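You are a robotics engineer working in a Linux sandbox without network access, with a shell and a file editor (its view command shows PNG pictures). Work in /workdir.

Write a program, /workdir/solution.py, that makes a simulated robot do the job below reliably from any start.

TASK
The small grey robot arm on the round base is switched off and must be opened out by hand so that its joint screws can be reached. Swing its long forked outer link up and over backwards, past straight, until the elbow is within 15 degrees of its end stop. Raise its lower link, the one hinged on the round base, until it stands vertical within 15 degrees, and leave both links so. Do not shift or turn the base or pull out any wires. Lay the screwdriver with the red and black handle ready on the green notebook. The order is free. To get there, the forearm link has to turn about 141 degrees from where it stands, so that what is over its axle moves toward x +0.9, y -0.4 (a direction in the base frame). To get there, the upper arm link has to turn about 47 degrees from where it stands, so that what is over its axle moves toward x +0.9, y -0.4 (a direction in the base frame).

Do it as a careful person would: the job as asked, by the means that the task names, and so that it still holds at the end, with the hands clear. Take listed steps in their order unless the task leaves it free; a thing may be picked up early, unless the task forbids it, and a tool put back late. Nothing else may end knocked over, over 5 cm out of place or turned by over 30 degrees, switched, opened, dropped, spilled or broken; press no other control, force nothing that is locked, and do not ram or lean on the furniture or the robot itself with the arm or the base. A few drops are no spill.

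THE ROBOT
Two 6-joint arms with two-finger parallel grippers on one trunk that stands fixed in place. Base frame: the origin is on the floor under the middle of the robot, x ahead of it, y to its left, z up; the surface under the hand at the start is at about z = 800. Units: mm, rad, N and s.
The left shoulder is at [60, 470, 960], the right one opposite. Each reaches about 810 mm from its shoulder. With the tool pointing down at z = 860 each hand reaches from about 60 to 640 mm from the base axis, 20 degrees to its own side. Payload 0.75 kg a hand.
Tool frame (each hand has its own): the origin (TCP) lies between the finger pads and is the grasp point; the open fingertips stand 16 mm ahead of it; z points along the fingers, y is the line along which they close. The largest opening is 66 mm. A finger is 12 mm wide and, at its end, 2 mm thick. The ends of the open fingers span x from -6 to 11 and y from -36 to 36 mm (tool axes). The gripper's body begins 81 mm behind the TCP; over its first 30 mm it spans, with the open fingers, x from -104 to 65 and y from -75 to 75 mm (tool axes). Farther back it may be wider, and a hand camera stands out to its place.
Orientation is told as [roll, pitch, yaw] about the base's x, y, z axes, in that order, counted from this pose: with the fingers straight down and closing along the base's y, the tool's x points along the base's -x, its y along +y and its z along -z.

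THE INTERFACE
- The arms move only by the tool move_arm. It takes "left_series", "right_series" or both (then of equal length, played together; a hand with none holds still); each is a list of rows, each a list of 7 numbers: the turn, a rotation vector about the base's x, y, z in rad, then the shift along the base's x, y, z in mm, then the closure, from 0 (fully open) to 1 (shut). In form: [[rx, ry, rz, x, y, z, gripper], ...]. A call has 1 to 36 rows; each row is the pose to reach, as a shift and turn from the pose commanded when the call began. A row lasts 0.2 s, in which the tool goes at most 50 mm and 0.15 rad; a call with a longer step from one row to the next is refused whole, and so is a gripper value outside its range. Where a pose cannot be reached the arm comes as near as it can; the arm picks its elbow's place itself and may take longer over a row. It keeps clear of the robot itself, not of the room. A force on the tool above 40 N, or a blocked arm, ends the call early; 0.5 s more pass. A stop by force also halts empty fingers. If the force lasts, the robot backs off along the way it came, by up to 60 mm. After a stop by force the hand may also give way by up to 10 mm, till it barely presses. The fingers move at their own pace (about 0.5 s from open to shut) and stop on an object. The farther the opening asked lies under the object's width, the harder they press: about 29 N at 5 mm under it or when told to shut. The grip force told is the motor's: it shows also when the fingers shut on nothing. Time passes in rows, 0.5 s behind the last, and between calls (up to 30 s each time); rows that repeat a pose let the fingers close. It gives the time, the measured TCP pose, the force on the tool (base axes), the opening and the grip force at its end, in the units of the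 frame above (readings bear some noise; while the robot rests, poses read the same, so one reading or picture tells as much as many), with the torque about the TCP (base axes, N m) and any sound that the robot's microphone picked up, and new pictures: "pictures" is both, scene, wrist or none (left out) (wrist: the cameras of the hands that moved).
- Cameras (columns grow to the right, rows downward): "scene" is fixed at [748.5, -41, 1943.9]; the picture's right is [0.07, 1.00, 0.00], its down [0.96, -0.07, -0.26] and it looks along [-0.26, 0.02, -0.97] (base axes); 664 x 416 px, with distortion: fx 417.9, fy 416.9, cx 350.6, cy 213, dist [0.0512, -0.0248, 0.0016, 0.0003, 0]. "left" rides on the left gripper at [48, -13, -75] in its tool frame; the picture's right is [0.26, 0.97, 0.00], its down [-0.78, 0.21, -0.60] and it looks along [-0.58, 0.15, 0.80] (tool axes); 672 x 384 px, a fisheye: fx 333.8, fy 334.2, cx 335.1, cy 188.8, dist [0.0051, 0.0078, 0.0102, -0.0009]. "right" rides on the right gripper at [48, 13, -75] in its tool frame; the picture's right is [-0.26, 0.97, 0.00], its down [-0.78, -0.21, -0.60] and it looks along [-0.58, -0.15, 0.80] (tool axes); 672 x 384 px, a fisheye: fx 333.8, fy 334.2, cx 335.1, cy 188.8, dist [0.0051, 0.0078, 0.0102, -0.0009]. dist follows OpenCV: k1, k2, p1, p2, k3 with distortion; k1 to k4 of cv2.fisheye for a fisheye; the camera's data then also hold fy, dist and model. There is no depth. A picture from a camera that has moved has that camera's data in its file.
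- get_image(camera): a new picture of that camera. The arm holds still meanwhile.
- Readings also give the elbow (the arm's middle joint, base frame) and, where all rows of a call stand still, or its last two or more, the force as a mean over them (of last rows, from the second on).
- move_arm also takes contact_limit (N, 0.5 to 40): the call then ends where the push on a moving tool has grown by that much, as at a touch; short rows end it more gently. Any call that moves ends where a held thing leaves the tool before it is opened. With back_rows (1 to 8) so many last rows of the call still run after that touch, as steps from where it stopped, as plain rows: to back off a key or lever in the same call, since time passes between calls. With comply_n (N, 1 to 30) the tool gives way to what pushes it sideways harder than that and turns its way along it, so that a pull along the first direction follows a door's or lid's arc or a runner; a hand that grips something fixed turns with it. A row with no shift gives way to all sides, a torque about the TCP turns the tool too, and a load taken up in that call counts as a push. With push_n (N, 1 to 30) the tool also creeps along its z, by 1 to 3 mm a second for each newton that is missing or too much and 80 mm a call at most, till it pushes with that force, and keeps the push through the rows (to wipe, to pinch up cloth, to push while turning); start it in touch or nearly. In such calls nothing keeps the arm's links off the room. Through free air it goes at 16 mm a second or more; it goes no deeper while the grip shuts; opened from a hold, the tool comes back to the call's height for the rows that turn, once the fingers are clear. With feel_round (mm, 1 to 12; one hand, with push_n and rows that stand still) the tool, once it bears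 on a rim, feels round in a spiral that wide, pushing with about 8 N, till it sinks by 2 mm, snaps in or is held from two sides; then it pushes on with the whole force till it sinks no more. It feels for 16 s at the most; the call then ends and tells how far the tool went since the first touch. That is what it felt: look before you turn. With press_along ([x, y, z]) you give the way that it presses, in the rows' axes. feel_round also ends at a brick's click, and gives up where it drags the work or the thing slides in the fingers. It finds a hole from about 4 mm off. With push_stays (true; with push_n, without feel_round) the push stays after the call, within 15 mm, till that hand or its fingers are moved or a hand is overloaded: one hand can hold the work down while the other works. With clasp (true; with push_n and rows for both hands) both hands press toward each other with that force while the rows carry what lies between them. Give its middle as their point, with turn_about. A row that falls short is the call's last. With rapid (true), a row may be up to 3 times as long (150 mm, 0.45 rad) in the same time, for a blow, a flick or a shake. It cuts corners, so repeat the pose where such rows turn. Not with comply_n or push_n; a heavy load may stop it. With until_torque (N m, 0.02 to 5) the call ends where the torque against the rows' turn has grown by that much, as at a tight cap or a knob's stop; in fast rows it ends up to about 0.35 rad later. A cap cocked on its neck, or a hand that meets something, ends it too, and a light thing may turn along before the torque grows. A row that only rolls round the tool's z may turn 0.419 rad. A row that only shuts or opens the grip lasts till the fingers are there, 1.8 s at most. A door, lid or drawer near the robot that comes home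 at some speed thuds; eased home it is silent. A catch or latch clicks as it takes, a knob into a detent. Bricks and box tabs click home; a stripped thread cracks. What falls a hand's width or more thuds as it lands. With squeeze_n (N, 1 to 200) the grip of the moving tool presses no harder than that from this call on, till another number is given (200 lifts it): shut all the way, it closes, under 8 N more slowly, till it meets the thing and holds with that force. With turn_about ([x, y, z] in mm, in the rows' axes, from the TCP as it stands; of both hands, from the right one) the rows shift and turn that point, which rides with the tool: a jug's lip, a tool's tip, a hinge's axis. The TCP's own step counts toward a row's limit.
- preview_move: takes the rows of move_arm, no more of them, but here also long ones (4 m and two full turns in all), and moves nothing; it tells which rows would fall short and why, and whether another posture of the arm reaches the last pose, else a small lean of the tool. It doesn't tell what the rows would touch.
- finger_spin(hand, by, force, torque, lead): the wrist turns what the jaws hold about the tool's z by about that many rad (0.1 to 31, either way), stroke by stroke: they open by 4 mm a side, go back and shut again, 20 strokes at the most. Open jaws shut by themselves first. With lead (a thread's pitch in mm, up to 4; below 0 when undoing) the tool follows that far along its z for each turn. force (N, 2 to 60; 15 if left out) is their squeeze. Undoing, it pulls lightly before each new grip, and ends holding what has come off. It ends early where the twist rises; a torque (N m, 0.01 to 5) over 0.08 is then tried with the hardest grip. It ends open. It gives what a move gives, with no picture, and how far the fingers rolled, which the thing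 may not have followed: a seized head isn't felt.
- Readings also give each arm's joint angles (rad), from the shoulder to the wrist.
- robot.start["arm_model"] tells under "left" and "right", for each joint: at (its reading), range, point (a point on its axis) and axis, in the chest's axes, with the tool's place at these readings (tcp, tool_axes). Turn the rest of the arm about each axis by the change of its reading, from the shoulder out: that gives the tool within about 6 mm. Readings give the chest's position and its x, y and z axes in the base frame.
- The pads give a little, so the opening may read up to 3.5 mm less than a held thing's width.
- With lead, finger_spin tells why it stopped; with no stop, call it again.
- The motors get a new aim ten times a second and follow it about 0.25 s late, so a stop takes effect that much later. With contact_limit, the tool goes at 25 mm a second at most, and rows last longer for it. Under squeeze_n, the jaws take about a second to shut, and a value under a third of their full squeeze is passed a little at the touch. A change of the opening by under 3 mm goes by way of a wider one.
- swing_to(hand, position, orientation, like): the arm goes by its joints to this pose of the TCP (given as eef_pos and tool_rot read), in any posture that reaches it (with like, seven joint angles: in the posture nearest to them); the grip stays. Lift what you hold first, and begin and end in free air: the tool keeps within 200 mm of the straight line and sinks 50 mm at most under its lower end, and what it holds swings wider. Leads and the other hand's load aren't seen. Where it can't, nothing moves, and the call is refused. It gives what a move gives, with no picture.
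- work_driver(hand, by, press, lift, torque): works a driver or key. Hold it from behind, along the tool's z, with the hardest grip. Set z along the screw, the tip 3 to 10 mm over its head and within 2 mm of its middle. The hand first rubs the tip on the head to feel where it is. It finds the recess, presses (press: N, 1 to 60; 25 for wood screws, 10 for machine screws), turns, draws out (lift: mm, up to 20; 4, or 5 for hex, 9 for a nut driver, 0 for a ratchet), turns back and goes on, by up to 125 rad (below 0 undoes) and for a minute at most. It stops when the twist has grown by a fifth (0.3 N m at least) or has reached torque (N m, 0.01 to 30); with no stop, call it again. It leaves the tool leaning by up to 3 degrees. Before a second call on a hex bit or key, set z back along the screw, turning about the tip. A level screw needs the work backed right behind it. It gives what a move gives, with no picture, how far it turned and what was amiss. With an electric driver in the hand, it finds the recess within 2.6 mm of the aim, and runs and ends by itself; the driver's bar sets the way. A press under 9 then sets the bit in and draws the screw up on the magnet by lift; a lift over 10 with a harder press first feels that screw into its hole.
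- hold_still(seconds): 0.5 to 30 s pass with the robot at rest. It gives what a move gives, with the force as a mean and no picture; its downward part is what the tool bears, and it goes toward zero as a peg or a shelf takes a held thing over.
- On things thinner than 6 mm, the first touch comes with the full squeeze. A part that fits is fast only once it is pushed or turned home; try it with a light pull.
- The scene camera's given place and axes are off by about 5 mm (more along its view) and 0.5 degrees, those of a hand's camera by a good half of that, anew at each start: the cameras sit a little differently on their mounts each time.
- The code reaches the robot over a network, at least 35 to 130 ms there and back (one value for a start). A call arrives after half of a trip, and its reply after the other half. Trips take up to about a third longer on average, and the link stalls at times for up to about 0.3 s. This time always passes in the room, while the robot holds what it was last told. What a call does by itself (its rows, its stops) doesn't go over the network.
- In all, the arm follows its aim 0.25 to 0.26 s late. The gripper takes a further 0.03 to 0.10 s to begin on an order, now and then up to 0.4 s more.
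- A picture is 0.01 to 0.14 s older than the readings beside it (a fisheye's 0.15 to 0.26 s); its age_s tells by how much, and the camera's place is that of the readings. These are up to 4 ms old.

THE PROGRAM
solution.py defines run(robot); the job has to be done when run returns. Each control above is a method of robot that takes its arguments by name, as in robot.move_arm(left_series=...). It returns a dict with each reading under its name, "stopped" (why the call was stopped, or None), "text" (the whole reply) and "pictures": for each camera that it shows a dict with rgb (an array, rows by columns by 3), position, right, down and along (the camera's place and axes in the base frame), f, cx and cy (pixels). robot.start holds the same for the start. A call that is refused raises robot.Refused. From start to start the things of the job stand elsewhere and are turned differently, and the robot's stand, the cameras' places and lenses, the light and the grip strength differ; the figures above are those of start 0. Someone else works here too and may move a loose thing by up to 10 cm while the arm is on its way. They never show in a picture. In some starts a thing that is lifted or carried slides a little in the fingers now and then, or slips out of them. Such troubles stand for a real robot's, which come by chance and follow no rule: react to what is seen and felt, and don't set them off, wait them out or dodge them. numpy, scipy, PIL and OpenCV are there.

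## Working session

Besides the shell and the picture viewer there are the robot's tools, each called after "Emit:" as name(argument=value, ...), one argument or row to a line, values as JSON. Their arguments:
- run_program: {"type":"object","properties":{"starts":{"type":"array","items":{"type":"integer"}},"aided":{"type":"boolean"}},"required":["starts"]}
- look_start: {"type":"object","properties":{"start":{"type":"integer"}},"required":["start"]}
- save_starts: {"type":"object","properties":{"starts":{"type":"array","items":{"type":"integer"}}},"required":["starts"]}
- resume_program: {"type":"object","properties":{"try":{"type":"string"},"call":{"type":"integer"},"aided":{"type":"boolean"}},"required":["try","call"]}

Start 0 reads:
time_s: 0.0
left_eef_pos: [300.9, 470.4, 1187.2]
left_tool_rot: [0.0, 0.009, -0.002]
left_wrist_force: [-0.5, -0.6, -1.1]
left_ft_torque: [0.02, 0.03, 0.0]
left_finger_gap: 65.9
left_finger_force: 0.1
left_joint angles: [-0.002, -0.298, 0.0, 1.449, 0.0, 2.0, -0.003]
left_elbow: [28.9, 470.0, 1263.9]
right_eef_pos: [313.4, -277.4, 1190.0]
right_tool_rot: [-0.005, 0.003, 0.0]
right_wrist_force: [0.0, 0.5, 0.5]
right_ft_torque: [0.02, -0.01, -0.01]
right_finger_gap: 65.9
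right_finger_force: 0.2
right_joint angles: [0.651, -0.038, 0.0, 1.171, -0.002, 2.016, 0.649]
right_elbow: [97.9, -440.9, 1262.1]
chest position: [-0.1, -0.0, 960.0]
chest axes: [[1.0, 0.0, 0.0], [0.0, 1.0, 0.0], [0.0, 0.0, 1.0]]
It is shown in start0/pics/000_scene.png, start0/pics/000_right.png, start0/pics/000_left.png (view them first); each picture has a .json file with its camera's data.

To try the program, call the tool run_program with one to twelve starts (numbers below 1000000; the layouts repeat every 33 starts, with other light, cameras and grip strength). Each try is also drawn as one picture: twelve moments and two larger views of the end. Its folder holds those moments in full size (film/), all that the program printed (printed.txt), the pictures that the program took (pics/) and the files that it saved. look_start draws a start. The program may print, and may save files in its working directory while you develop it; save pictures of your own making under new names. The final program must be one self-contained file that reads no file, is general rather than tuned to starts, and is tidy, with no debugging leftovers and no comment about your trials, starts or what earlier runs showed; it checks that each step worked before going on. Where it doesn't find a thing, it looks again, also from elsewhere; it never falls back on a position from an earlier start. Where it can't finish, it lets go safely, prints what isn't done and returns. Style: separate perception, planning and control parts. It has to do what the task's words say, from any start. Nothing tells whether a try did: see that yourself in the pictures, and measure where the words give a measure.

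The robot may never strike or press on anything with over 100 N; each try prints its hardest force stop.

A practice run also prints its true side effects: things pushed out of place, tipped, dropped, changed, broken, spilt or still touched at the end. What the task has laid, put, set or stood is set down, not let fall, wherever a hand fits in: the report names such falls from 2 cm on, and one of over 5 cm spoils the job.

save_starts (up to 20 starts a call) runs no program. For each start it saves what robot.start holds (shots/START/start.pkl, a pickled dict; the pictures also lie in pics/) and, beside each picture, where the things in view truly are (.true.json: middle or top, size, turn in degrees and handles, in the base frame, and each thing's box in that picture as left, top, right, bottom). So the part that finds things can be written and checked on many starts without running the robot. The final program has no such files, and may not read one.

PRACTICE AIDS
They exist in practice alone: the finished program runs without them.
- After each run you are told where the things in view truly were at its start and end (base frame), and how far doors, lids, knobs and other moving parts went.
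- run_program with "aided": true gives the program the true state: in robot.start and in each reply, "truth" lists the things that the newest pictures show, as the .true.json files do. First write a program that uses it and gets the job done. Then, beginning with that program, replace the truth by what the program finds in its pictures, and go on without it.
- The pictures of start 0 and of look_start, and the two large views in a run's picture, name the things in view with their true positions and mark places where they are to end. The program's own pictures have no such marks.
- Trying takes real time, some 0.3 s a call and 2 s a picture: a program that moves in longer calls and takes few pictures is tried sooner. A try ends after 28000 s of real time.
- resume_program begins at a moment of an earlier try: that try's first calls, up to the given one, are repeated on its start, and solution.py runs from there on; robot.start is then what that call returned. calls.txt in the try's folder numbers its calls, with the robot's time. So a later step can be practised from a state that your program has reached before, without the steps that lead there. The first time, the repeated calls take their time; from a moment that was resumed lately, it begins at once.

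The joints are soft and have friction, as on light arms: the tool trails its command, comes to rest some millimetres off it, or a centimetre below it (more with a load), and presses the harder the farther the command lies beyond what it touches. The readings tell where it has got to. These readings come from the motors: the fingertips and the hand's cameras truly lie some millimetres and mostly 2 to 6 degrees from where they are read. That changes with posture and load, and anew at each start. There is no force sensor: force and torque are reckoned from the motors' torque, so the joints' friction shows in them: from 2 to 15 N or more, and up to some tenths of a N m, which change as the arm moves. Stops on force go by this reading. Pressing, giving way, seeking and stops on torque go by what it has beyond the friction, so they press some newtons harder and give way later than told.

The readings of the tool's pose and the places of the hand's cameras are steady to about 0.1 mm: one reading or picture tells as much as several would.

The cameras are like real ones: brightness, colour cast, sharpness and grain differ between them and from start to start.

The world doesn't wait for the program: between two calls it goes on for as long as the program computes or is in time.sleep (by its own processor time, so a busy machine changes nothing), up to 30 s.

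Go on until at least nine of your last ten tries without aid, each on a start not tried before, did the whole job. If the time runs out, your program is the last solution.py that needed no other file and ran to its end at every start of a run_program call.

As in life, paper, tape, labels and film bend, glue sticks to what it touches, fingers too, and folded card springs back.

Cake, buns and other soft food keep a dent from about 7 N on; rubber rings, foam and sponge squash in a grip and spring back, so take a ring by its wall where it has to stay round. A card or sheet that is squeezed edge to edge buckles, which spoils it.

```bash
cd /workdir; ls -laR . | head -50; cat start0/pics/*.json; nproc; free -g; python3 -V; pip list 2>/dev/null
```

```text
.:
total 16
drwxr-xr-x  4 agent agent 4096 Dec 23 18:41 .
drwxr-xr-x 22 root  root  4096 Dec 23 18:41 ..
drwxr-xr-x  2 agent agent 4096 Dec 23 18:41 pics
drwxr-xr-x  3 agent agent 4096 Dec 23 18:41 start0

./pics:
total 8
drwxr-xr-x 2 agent agent 4096 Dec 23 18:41 .
drwxr-xr-x 4 agent agent 4096 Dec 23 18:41 ..

./start0:
total 12
drwxr-xr-x 3 agent agent 4096 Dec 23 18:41 .
drwxr-xr-x 4 agent agent 4096 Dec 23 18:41 ..
drwxr-xr-x 2 agent agent 4096 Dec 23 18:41 pics

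./start0/pics:
total 916
drwxr-xr-x 2 agent agent   4096 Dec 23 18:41 .
drwxr-xr-x 3 agent agent   4096 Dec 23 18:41 ..
-rw-r--r-- 1 agent agent    271 Jan  1  1970 000_left.json
-rw-r--r-- 1 agent agent 273127 Jan  1  1970 000_left.png
-rw-r--r-- 1 agent agent    275 Jan  1  1970 000_right.json
-rw-r--r-- 1 agent agent 284055 Jan  1  1970 000_right.png
-rw-r--r-- 1 agent agent    272 Jan  1  1970 000_scene.json
-rw-r--r-- 1 agent agent 354690 Jan  1  1970 000_scene.png
{"position": [253.6, 456.8, 1262.0], "right": [-0.2536, 0.9673, 0.0024], "down": [0.7809, 0.2032, 0.5906], "along": [0.5708, 0.1517, -0.807], "f": 333.8, "cx": 335.1, "cy": 188.8, "fy": 334.2, "dist": [0.0051, 0.0078, 0.0102, -0.0009], "model": "fisheye", "age_s": 0.228}{"position": [265.1, -264.3, 1265.4], "right": [0.2567, 0.9665, -0.0049], "down": [0.7774, -0.2035, 0.5953], "along": [0.5743, -0.1566, -0.8035], "f": 333.8, "cx": 335.1, "cy": 188.8, "fy": 334.2, "dist": [0.0051, 0.0078, 0.0102, -0.0009], "model": "fisheye", "age_s": 0.176}{"position": [748.5, -41.0, 1943.9], "right": [0.0695, 0.9976, 0.0], "down": [0.964, -0.0671, -0.2573], "along": [-0.2567, 0.0179, -0.9663], "f": 417.9, "cx": 350.6, "cy": 213.0, "fy": 416.9, "dist": [0.0512, -0.0248, 0.0016, 0.0003, 0], "model": "radial", "age_s": 0.122}2
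               total        used        free      shared  buff/cache   available
Mem:               3           0           3           0           0           3
Swap:              0           0           0
Python 3.13.15
```

View /workdir/start0/pics/000_scene.png

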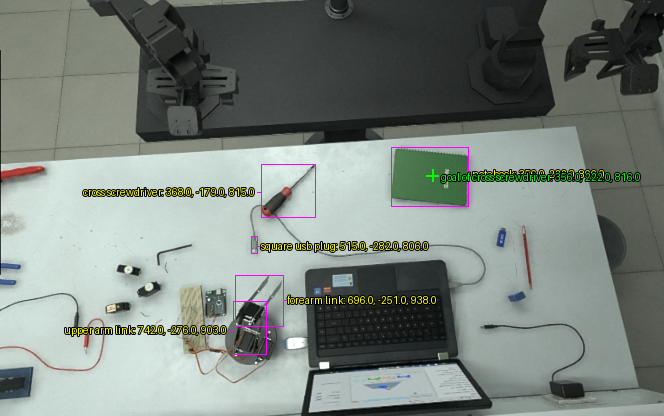

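View /workdir/start0/pics/000_right.png

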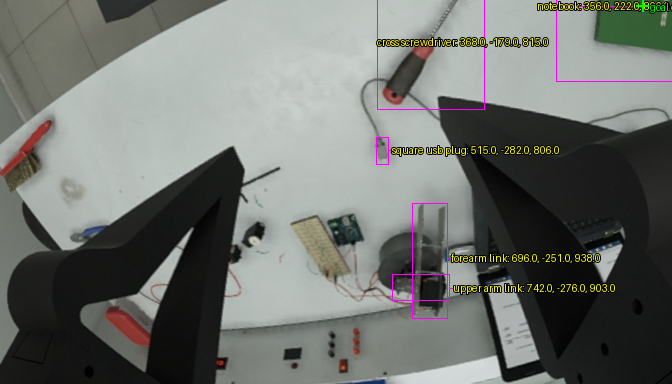

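View /workdir/start0/pics/000_left.png

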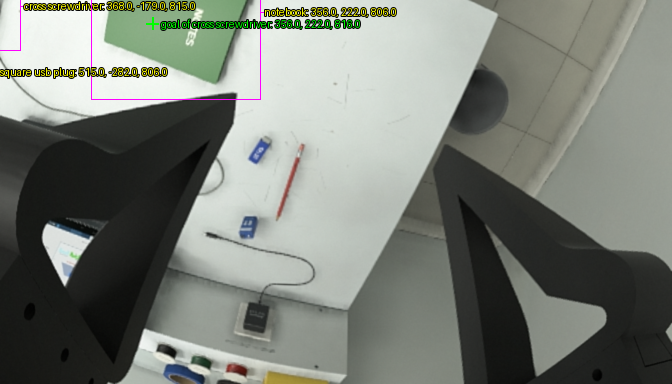

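Emit:
save_starts(
  starts=[0,1,2,3,4,5,6,7,8,9,10,11,12,13,14,15,16,17,18,19],
)

```text
shots/0: start.pkl, pics/000_scene.true.json, pics/000_right.true.json, pics/000_left.true.json
shots/1: start.pkl, pics/000_scene.true.json, pics/000_right.true.json, pics/000_left.true.json
shots/2: start.pkl, pics/000_scene.true.json, pics/000_right.true.json, pics/000_left.true.json
shots/3: start.pkl, pics/000_scene.true.json, pics/000_right.true.json, pics/000_left.true.json
shots/4: start.pkl, pics/000_scene.true.json, pics/000_right.true.json, pics/000_left.true.json
shots/5: start.pkl, pics/000_scene.true.json, pics/000_right.true.json, pics/000_left.true.json
shots/6: start.pkl, pics/000_scene.true.json, pics/000_right.true.json, pics/000_left.true.json
shots/7: start.pkl, pics/000_scene.true.json, pics/000_right.true.json, pics/000_left.true.json
shots/8: start.pkl, pics/000_scene.true.json, pics/000_right.true.json, pics/000_left.true.json
shots/9: start.pkl, pics/000_scene.true.json, pics/000_right.true.json, pics/000_left.true.json
shots/10: start.pkl, pics/000_scene.true.json, pics/000_right.true.json, pics/000_left.true.json
shots/11: start.pkl, pics/000_scene.true.json, pics/000_right.true.json, pics/000_left.true.json
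shots/12: start.pkl, pics/000_scene.true.json, pics/000_right.true.json, pics/000_left.true.json
shots/13: start.pkl, pics/000_scene.true.json, pics/000_right.true.json, pics/000_left.true.json
shots/14: start.pkl, pics/000_scene.true.json, pics/000_right.true.json, pics/000_left.true.json
shots/15: start.pkl, pics/000_scene.true.json, pics/000_right.true.json, pics/000_left.true.json
shots/16: start.pkl, pics/000_scene.true.json, pics/000_right.true.json, pics/000_left.true.json
shots/17: start.pkl, pics/000_scene.true.json, pics/000_right.true.json, pics/000_left.true.json
shots/18: start.pkl, pics/000_scene.true.json, pics/000_right.true.json, pics/000_left.true.json
shots/19: start.pkl, pics/000_scene.true.json, pics/000_right.true.json, pics/000_left.true.json
```

```bash
cd /workdir; ls -R shots/0; cat shots/0/pics/000_scene.true.json; echo; python3 -c "
import pickle
d=pickle.load(open('shots/0/start.pkl','rb'))
for k,v in d.items():
    if k=='pictures':
        for c,p in v.items(): print(c,{a:(b if a!='rgb' else b.shape) for a,b in p.items()})
    else: print(k,':',v)
"; python3 -c "
import numpy,scipy,cv2,PIL
print(numpy.__version__,scipy.__version__,cv2.__version__,PIL.__version__)"; python3 -c "import matplotlib"; python3 -c "import torch"; which gcc g++ cc
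```

```text
shots/0:
pics
start.pkl

shots/0/pics:
000_left.json
000_left.png
000_left.true.json
000_right.json
000_right.png
000_right.true.json
000_scene.json
000_scene.png
000_scene.true.json
{"time_s": 0.0, "things": [{"name": "forearm link", "centre": [696.0, -251.0, 938.0], "handles": [[642.0, -231.0, 862.0]], "moves": "turns", "axis": [0.43, 0.9, 0.0], "pivot": [701.0, -254.0, 946.0], "now": 39.0, "shut_open": [0.0, 180.0], "box": [235, 275, 283, 326]}, {"name": "upper arm link", "centre": [742.0, -276.0, 903.0], "handles": [[722.0, -265.0, 924.0]], "moves": "turns", "axis": [0.43, 0.9, 0.0], "pivot": [779.0, -291.0, 866.0], "now": 42.8, "shut_open": [15.0, 165.0], "box": [233, 301, 266, 354]}, {"name": "cross screwdriver", "centre": [368.0, -179.0, 815.0], "size": [204.0, 34.0, 31.0], "yaw": 134.0, "tilt": 0, "foot_top_z": [800.0, 831.0], "handles": [[407.0, -220.0, 815.0]], "box": [261, 164, 315, 217]}, {"name": "notebook", "centre": [356.0, 222.0, 806.0], "size": [155.0, 210.0, 13.0], "yaw": -10.0, "tilt": 0, "foot_top_z": [800.0, 813.0], "box": [391, 147, 468, 206]}, {"name": "square usb plug", "centre": [515.0, -282.0, 806.0], "size": [15.0, 12.0, 36.0], "yaw": -90.0, "tilt": 90, "foot_top_z": [800.0, 812.0], "box": [251, 236, 257, 253]}]}
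stopped : None
text : time_s: 0.0
left_eef_pos: [300.9, 470.4, 1187.2]
left_tool_rot: [0.0, 0.009, -0.002]
left_wrist_force: [-0.5, -0.6, -1.1]
left_ft_torque: [0.02, 0.03, 0.0]
left_finger_gap: 65.9
left_finger_force: 0.1
left_joint angles: [-0.002, -0.298, 0.0, 1.449, 0.0, 2.0, -0.003]
left_elbow: [28.9, 470.0, 1263.9]
right_eef_pos: [313.4, -277.4, 1190.0]
right_tool_rot: [-0.005, 0.003, 0.0]
right_wrist_force: [0.0, 0.5, 0.5]
right_ft_torque: [0.02, -0.01, -0.01]
right_finger_gap: 65.9
right_finger_force: 0.2
right_joint angles: [0.651, -0.038, 0.0, 1.171, -0.002, 2.016, 0.649]
right_elbow: [97.9, -440.9, 1262.1]
chest position: [-0.1, -0.0, 960.0]
chest axes: [[1.0, 0.0, 0.0], [0.0, 1.0, 0.0], [0.0, 0.0, 1.0]]
time_s : 0.0
left_eef_pos : [300.9, 470.4, 1187.2]
left_tool_rot : [0.0, 0.009, -0.002]
left_wrist_force : [-0.5, -0.6, -1.1]
left_ft_torque : [0.02, 0.03, 0.0]
left_finger_gap : 65.9
left_finger_force : 0.1
left_joint angles : [-0.002, -0.298, 0.0, 1.449, 0.0, 2.0, -0.003]
left_elbow : [28.9, 470.0, 1263.9]
right_eef_pos : [313.4, -277.4, 1190.0]
right_tool_rot : [-0.005, 0.003, 0.0]
right_wrist_force : [0.0, 0.5, 0.5]
right_ft_torque : [0.02, -0.01, -0.01]
right_finger_gap : 65.9
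right_finger_force : 0.2
right_joint angles : [0.651, -0.038, 0.0, 1.171, -0.002, 2.016, 0.649]
right_elbow : [97.9, -440.9, 1262.1]
chest position : [-0.1, -0.0, 960.0]
chest axes : [[1.0, 0.0, 0.0], [0.0, 1.0, 0.0], [0.0, 0.0, 1.0]]
scene {'position': array([ 748.5,  -41. , 1943.9]), 'right': array([0.0695, 0.9976, 0.    ]), 'down': array([ 0.964 , -0.0671, -0.2573]), 'along': array([-0.2567,  0.0179, -0.9663]), 'f': 417.9, 'cx': 350.6, 'cy': 213.0, 'fy': 416.9, 'dist': array([ 0.0512, -0.0248,  0.0016,  0.0003,  0.    ]), 'model': 'radial', 'age_s': 0.122, 'rgb': (416, 664, 3)}
right {'position': array([ 265.1, -264.3, 1265.4]), 'right': array([ 0.2567,  0.9665, -0.0049]), 'down': array([ 0.7774, -0.2035,  0.5953]), 'along': array([ 0.5743, -0.1566, -0.8035]), 'f': 333.8, 'cx': 335.1, 'cy': 188.8, 'fy': 334.2, 'dist': array([ 0.0051,  0.0078,  0.0102, -0.0009]), 'model': 'fisheye', 'age_s': 0.176, 'rgb': (384, 672, 3)}
left {'position': array([ 253.6,  456.8, 1262. ]), 'right': array([-0.2536,  0.9673,  0.0024]), 'down': array([0.7809, 0.2032, 0.5906]), 'along': array([ 0.5708,  0.1517, -0.807 ]), 'f': 333.8, 'cx': 335.1, 'cy': 188.8, 'fy': 334.2, 'dist': array([ 0.0051,  0.0078,  0.0102, -0.0009]), 'model': 'fisheye', 'age_s': 0.228, 'rgb': (384, 672, 3)}
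arm_model : {'left': {'at': [-0.00122, -0.29793, 0.0, 1.44793, -0.00017, 2.0005, -0.00297], 'range': [[-3.05433, 3.05433], [-1.81514, 1.22173], [0.0, 0.0], [0.03491, 3.10669], [-3.05433, 3.05433], [-1.8326, 2.19911], [-3.05433, 3.05433]], 'point': [[60.0, 470.0, -48.1], [60.0, 470.0, 0.0], [60.0, 470.0, 0.0], [28.9, 470.0, 304.3], [211.4, 470.2, 386.0], [302.7, 470.3, 426.8], [301.8, 470.3, 322.1]], 'axis': [[0.0, 0.0, -1.0], [-0.0013, 1.0, 0.0], [0.0, 0.0, 0.0], [-0.0013, 1.0, 0.0], [-0.9128, -0.0011, -0.4085], [-0.0013, 1.0, 0.0002], [0.0089, -0.0002, 1.0]], 'slides': [False, False, False, False, False, False, False], 'tcp': [301.0, 470.3, 227.1], 'tool_axes': [[-1.0, 0.0009, 0.0081], [0.0009, 1.0, 0.0002], [-0.0081, 0.0002, -1.0]]}, 'right': {'at': [0.65083, -0.03892, 0.0, 1.17042, -0.0014, 2.01586, 0.64891], 'range': [[-3.05433, 3.05433], [-1.81514, 1.22173], [0.0, 0.0], [0.03491, 3.10669], [-3.05433, 3.05433], [-1.8326, 2.19911], [-3.05433, 3.05433]], 'point': [[60.0, -470.0, -48.0], [60.0, -470.0, 0.0], [60.0, -470.0, 0.0], [98.0, -441.0, 302.1], [242.0, -331.4, 387.2], [314.0, -276.5, 429.7], [313.6, -277.0, 324.9]], 'axis': [[0.0, 0.0, 1.0], [-0.6059, 0.7955, 0.0], [0.0, 0.0, 0.0], [-0.6059, 0.7955, 0.0], [0.72, 0.5484, 0.4253], [-0.6054, 0.7959, -0.0012], [-0.0038, -0.0045, -1.0]], 'slides': [False, False, False, False, False, False, False], 'tcp': [313.4, -277.4, 229.9], 'tool_axes': [[-1.0, -0.0006, 0.003], [-0.0006, 1.0, -0.0045], [-0.003, -0.0045, -1.0]]}}
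2.3.5 1.16.1 4.12.0 12.3.0Traceback (most recent call last):
  File "<string>", line 1, in <module>
    import matplotlib
ModuleNotFoundError: No module named 'matplotlib'
Traceback (most recent call last):
  File "<string>", line 1, in <module>
    import torch
ModuleNotFoundError: No module named 'torch'
which: no gcc in (/usr/local/sbin:/usr/local/bin:/usr/sbin:/usr/bin:/sbin:/bin)
which: no g++ in (/usr/local/sbin:/usr/local/bin:/usr/sbin:/usr/bin:/sbin:/bin)
which: no cc in (/usr/local/sbin:/usr/local/bin:/usr/sbin:/usr/bin:/sbin:/bin)
```

Emit:
save_starts(
  starts=[20,21,22,23,24,25,26,27,28,29,30,31,32],
)

```text
shots/20: start.pkl, pics/000_scene.true.json, pics/000_right.true.json, pics/000_left.true.json
shots/21: start.pkl, pics/000_scene.true.json, pics/000_right.true.json, pics/000_left.true.json
shots/22: start.pkl, pics/000_scene.true.json, pics/000_right.true.json, pics/000_left.true.json
shots/23: start.pkl, pics/000_scene.true.json, pics/000_right.true.json, pics/000_left.true.json
shots/24: start.pkl, pics/000_scene.true.json, pics/000_right.true.json, pics/000_left.true.json
shots/25: start.pkl, pics/000_scene.true.json, pics/000_right.true.json, pics/000_left.true.json
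shots/26: start.pkl, pics/000_scene.true.json, pics/000_right.true.json, pics/000_left.true.json
shots/27: start.pkl, pics/000_scene.true.json, pics/000_right.true.json, pics/000_left.true.json
shots/28: start.pkl, pics/000_scene.true.json, pics/000_right.true.json, pics/000_left.true.json
shots/29: start.pkl, pics/000_scene.true.json, pics/000_right.true.json, pics/000_left.true.json
shots/30: start.pkl, pics/000_scene.true.json, pics/000_right.true.json, pics/000_left.true.json
shots/31: start.pkl, pics/000_scene.true.json, pics/000_right.true.json, pics/000_left.true.json
shots/32: start.pkl, pics/000_scene.true.json, pics/000_right.true.json, pics/000_left.true.json
```

```bash
cd /workdir; cat > sum.py <<'E'
import json,pickle,numpy as np,glob
for s in range(33):
    try: t=json.load(open(f'shots/{s}/pics/000_scene.true.json'))['things']
    except: continue
    d=pickle.load(open(f'shots/{s}/start.pkl','rb'))
    T={x['name']:x for x in t}
    f=T.get('forearm link');u=T.get('upper arm link');sd=T.get('cross screwdriver');n=T.get('notebook')
    print(s,'sh',u['pivot'],'el',f['pivot'],'ax',u['axis'],'u',u['now'],'f',f['now'],'| sd',sd['centre'],sd['yaw'],'| nb',n['centre'],n['yaw'], '|',d['chest position'], [k for k in T if k not in('forearm link','upper arm link','cross screwdriver','notebook','square usb plug')])
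E
python3 sum.py
python3 -c "
from PIL import Image
for k in range(3):
    W=Image.new('RGB',(664*3,416*4))
    for i in range(12):
        s=k*12+i
        if s>32: break
        W.paste(Image.open(f'shots/{s}/pics/000_scene.png'),((i%3)*664,(i//3)*416))
    W.save(f'pics/m{k}.png')
"
```

```text
0 sh [779.0, -291.0, 866.0] el [701.0, -254.0, 946.0] ax [0.43, 0.9, 0.0] u 42.8 f 39.0 | sd [368.0, -179.0, 815.0] 134.0 | nb [356.0, 222.0, 806.0] -10.0 | [-0.1, -0.0, 960.0] []
1 sh [779.0, -291.0, 866.0] el [701.0, -254.0, 946.0] ax [0.43, 0.9, 0.0] u 42.8 f 39.0 | sd [314.0, -188.0, 815.0] 18.0 | nb [373.0, 126.0, 806.0] -14.0 | [0.1, 0.1, 960.2] ['usb stick']
2 sh [779.0, -341.0, 866.0] el [701.0, -304.0, 946.0] ax [0.43, 0.9, 0.0] u 42.8 f 39.0 | sd [342.0, -197.0, 815.0] -180.0 | nb [360.0, 88.0, 806.0] 60.0 | [-0.0, -0.1, 959.9] []
3 sh [779.0, -291.0, 866.0] el [701.0, -254.0, 946.0] ax [0.43, 0.9, 0.0] u 42.8 f 39.0 | sd [370.0, -260.0, 815.0] -95.0 | nb [292.0, 85.0, 806.0] 5.0 | [-0.0, -0.0, 960.0] ['usb stick']
4 sh [779.0, -341.0, 866.0] el [701.0, -304.0, 946.0] ax [0.43, 0.9, 0.0] u 42.8 f 39.0 | sd [279.0, -213.0, 815.0] -115.0 | nb [316.0, 71.0, 806.0] -99.0 | [0.0, 0.1, 959.9] ['hex key']
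5 sh [779.0, -291.0, 866.0] el [701.0, -254.0, 946.0] ax [0.43, 0.9, 0.0] u 42.8 f 39.0 | sd [302.0, -163.0, 815.0] 136.0 | nb [332.0, 191.0, 806.0] 10.0 | [0.1, 0.0, 959.9] ['usb stick']
6 sh [779.0, -291.0, 866.0] el [701.0, -254.0, 946.0] ax [0.43, 0.9, 0.0] u 42.8 f 39.0 | sd [280.0, -210.0, 815.0] -106.0 | nb [355.0, 147.0, 806.0] 146.0 | [0.2, -0.0, 960.0] ['usb stick', 'hex key']
7 sh [779.0, -241.0, 866.0] el [701.0, -204.0, 946.0] ax [0.43, 0.9, 0.0] u 42.8 f 39.0 | sd [348.0, -114.0, 815.0] 122.0 | nb [370.0, 219.0, 806.0] 128.0 | [0.0, -0.1, 959.8] ['usb stick']
8 sh [779.0, -291.0, 866.0] el [701.0, -254.0, 946.0] ax [0.43, 0.9, 0.0] u 42.8 f 39.0 | sd [379.0, -213.0, 815.0] 149.0 | nb [347.0, 137.0, 806.0] 112.0 | [-0.1, 0.2, 960.0] ['usb stick']
9 sh [779.0, -291.0, 866.0] el [701.0, -254.0, 946.0] ax [0.43, 0.9, 0.0] u 42.8 f 39.0 | sd [380.0, -186.0, 815.0] -94.0 | nb [419.0, 138.0, 806.0] 179.0 | [-0.0, -0.2, 960.1] ['usb stick']
10 sh [779.0, -291.0, 866.0] el [701.0, -254.0, 946.0] ax [0.43, 0.9, 0.0] u 42.8 f 39.0 | sd [355.0, -102.0, 815.0] -170.0 | nb [321.0, 64.0, 806.0] 97.0 | [-0.1, 0.0, 960.0] ['usb stick']
11 sh [779.0, -291.0, 866.0] el [701.0, -254.0, 946.0] ax [0.43, 0.9, 0.0] u 42.8 f 39.0 | sd [345.0, -216.0, 815.0] 91.0 | nb [382.0, 102.0, 806.0] -79.0 | [-0.2, -0.0, 959.9] ['usb stick']
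12 sh [779.0, -341.0, 866.0] el [701.0, -304.0, 946.0] ax [0.43, 0.9, 0.0] u 42.8 f 39.0 | sd [312.0, -231.0, 815.0] -132.0 | nb [348.0, 122.0, 806.0] 151.0 | [-0.2, -0.1, 960.0] []
13 sh [779.0, -241.0, 866.0] el [701.0, -204.0, 946.0] ax [0.43, 0.9, 0.0] u 42.8 f 39.0 | sd [305.0, -183.0, 815.0] 13.0 | nb [321.0, 92.0, 806.0] -151.0 | [0.1, 0.2, 959.9] ['usb stick']
14 sh [779.0, -291.0, 866.0] el [701.0, -254.0, 946.0] ax [0.43, 0.9, 0.0] u 42.8 f 39.0 | sd [302.0, -233.0, 815.0] -114.0 | nb [335.0, 198.0, 806.0] 35.0 | [0.1, -0.0, 960.0] ['usb stick']
15 sh [779.0, -291.0, 866.0] el [701.0, -254.0, 946.0] ax [0.43, 0.9, 0.0] u 42.8 f 39.0 | sd [372.0, -134.0, 815.0] 13.0 | nb [368.0, 179.0, 806.0] 25.0 | [0.1, 0.2, 960.0] ['usb stick']
16 sh [779.0, -291.0, 866.0] el [701.0, -254.0, 946.0] ax [0.43, 0.9, 0.0] u 42.8 f 39.0 | sd [364.0, -153.0, 815.0] -86.0 | nb [363.0, 111.0, 806.0] 148.0 | [0.0, 0.1, 960.0] ['usb stick']
17 sh [779.0, -241.0, 866.0] el [701.0, -204.0, 946.0] ax [0.43, 0.9, 0.0] u 42.8 f 39.0 | sd [367.0, -198.0, 815.0] -111.0 | nb [346.0, 237.0, 806.0] -119.0 | [-0.1, 0.0, 960.0] ['usb stick']
18 sh [779.0, -291.0, 866.0] el [701.0, -254.0, 946.0] ax [0.43, 0.9, 0.0] u 42.8 f 39.0 | sd [310.0, -188.0, 815.0] -173.0 | nb [321.0, 181.0, 806.0] 159.0 | [-0.0, -0.1, 960.1] ['usb stick']
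19 sh [779.0, -291.0, 866.0] el [701.0, -254.0, 946.0] ax [0.43, 0.9, 0.0] u 42.8 f 39.0 | sd [341.0, -177.0, 815.0] -155.0 | nb [339.0, 150.0, 806.0] -156.0 | [-0.1, 0.0, 960.1] ['usb stick']
20 sh [779.0, -291.0, 866.0] el [701.0, -254.0, 946.0] ax [0.43, 0.9, 0.0] u 42.8 f 39.0 | sd [313.0, -35.0, 815.0] 130.0 | nb [315.0, 202.0, 806.0] -10.0 | [0.0, -0.1, 959.9] ['usb stick']
21 sh [779.0, -291.0, 866.0] el [701.0, -254.0, 946.0] ax [0.43, 0.9, 0.0] u 42.8 f 39.0 | sd [338.0, -203.0, 816.0] -39.0 | nb [338.0, 51.0, 806.0] -73.0 | [0.0, -0.1, 960.0] ['usb stick']
22 sh [779.0, -291.0, 866.0] el [701.0, -254.0, 946.0] ax [0.43, 0.9, 0.0] u 42.8 f 39.0 | sd [314.0, -220.0, 815.0] -59.0 | nb [367.0, 15.0, 806.0] 74.0 | [0.1, -0.0, 960.0] ['usb stick']
23 sh [779.0, -291.0, 866.0] el [701.0, -254.0, 946.0] ax [0.43, 0.9, 0.0] u 42.8 f 39.0 | sd [387.0, -170.0, 815.0] -135.0 | nb [383.0, 67.0, 806.0] -1.0 | [0.1, -0.2, 960.1] ['usb stick']
24 sh [779.0, -291.0, 866.0] el [701.0, -254.0, 946.0] ax [0.43, 0.9, 0.0] u 42.8 f 39.0 | sd [396.0, -237.0, 816.0] -128.0 | nb [365.0, 39.0, 806.0] 106.0 | [0.0, 0.1, 960.0] ['usb stick']
25 sh [779.0, -391.0, 866.0] el [701.0, -354.0, 946.0] ax [0.43, 0.9, 0.0] u 42.8 f 39.0 | sd [319.0, -154.0, 815.0] 42.0 | nb [420.0, 61.0, 806.0] 2.0 | [0.0, 0.1, 959.8] []
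26 sh [779.0, -341.0, 866.0] el [701.0, -304.0, 946.0] ax [0.43, 0.9, 0.0] u 42.8 f 39.0 | sd [365.0, -144.0, 815.0] 18.0 | nb [332.0, 138.0, 806.0] -168.0 | [0.0, -0.0, 960.0] []
27 sh [779.0, -341.0, 866.0] el [701.0, -304.0, 946.0] ax [0.43, 0.9, 0.0] u 42.8 f 39.0 | sd [368.0, -132.0, 815.0] 47.0 | nb [318.0, 108.0, 806.0] 22.0 | [-0.0, 0.3, 960.0] []
28 sh [779.0, -291.0, 866.0] el [701.0, -254.0, 946.0] ax [0.43, 0.9, 0.0] u 42.8 f 39.0 | sd [351.0, -177.0, 815.0] 171.0 | nb [323.0, 140.0, 806.0] -22.0 | [0.1, 0.1, 960.0] []
29 sh [779.0, -291.0, 866.0] el [701.0, -254.0, 946.0] ax [0.43, 0.9, 0.0] u 42.8 f 39.0 | sd [303.0, -141.0, 815.0] -33.0 | nb [397.0, 206.0, 806.0] -157.0 | [-0.1, 0.1, 960.1] ['usb stick']
30 sh [779.0, -291.0, 866.0] el [701.0, -254.0, 946.0] ax [0.43, 0.9, 0.0] u 42.8 f 39.0 | sd [321.0, -168.0, 815.0] -22.0 | nb [419.0, 167.0, 806.0] -2.0 | [0.2, -0.1, 959.9] ['usb stick']
31 sh [779.0, -341.0, 866.0] el [701.0, -304.0, 946.0] ax [0.43, 0.9, 0.0] u 42.8 f 39.0 | sd [393.0, -217.0, 815.0] 93.0 | nb [339.0, 134.0, 806.0] 134.0 | [0.1, -0.1, 960.1] []
32 sh [779.0, -291.0, 866.0] el [701.0, -254.0, 946.0] ax [0.43, 0.9, 0.0] u 42.8 f 39.0 | sd [354.0, -207.0, 815.0] -125.0 | nb [331.0, 42.0, 806.0] 56.0 | [0.1, -0.1, 960.1] ['usb stick']
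```

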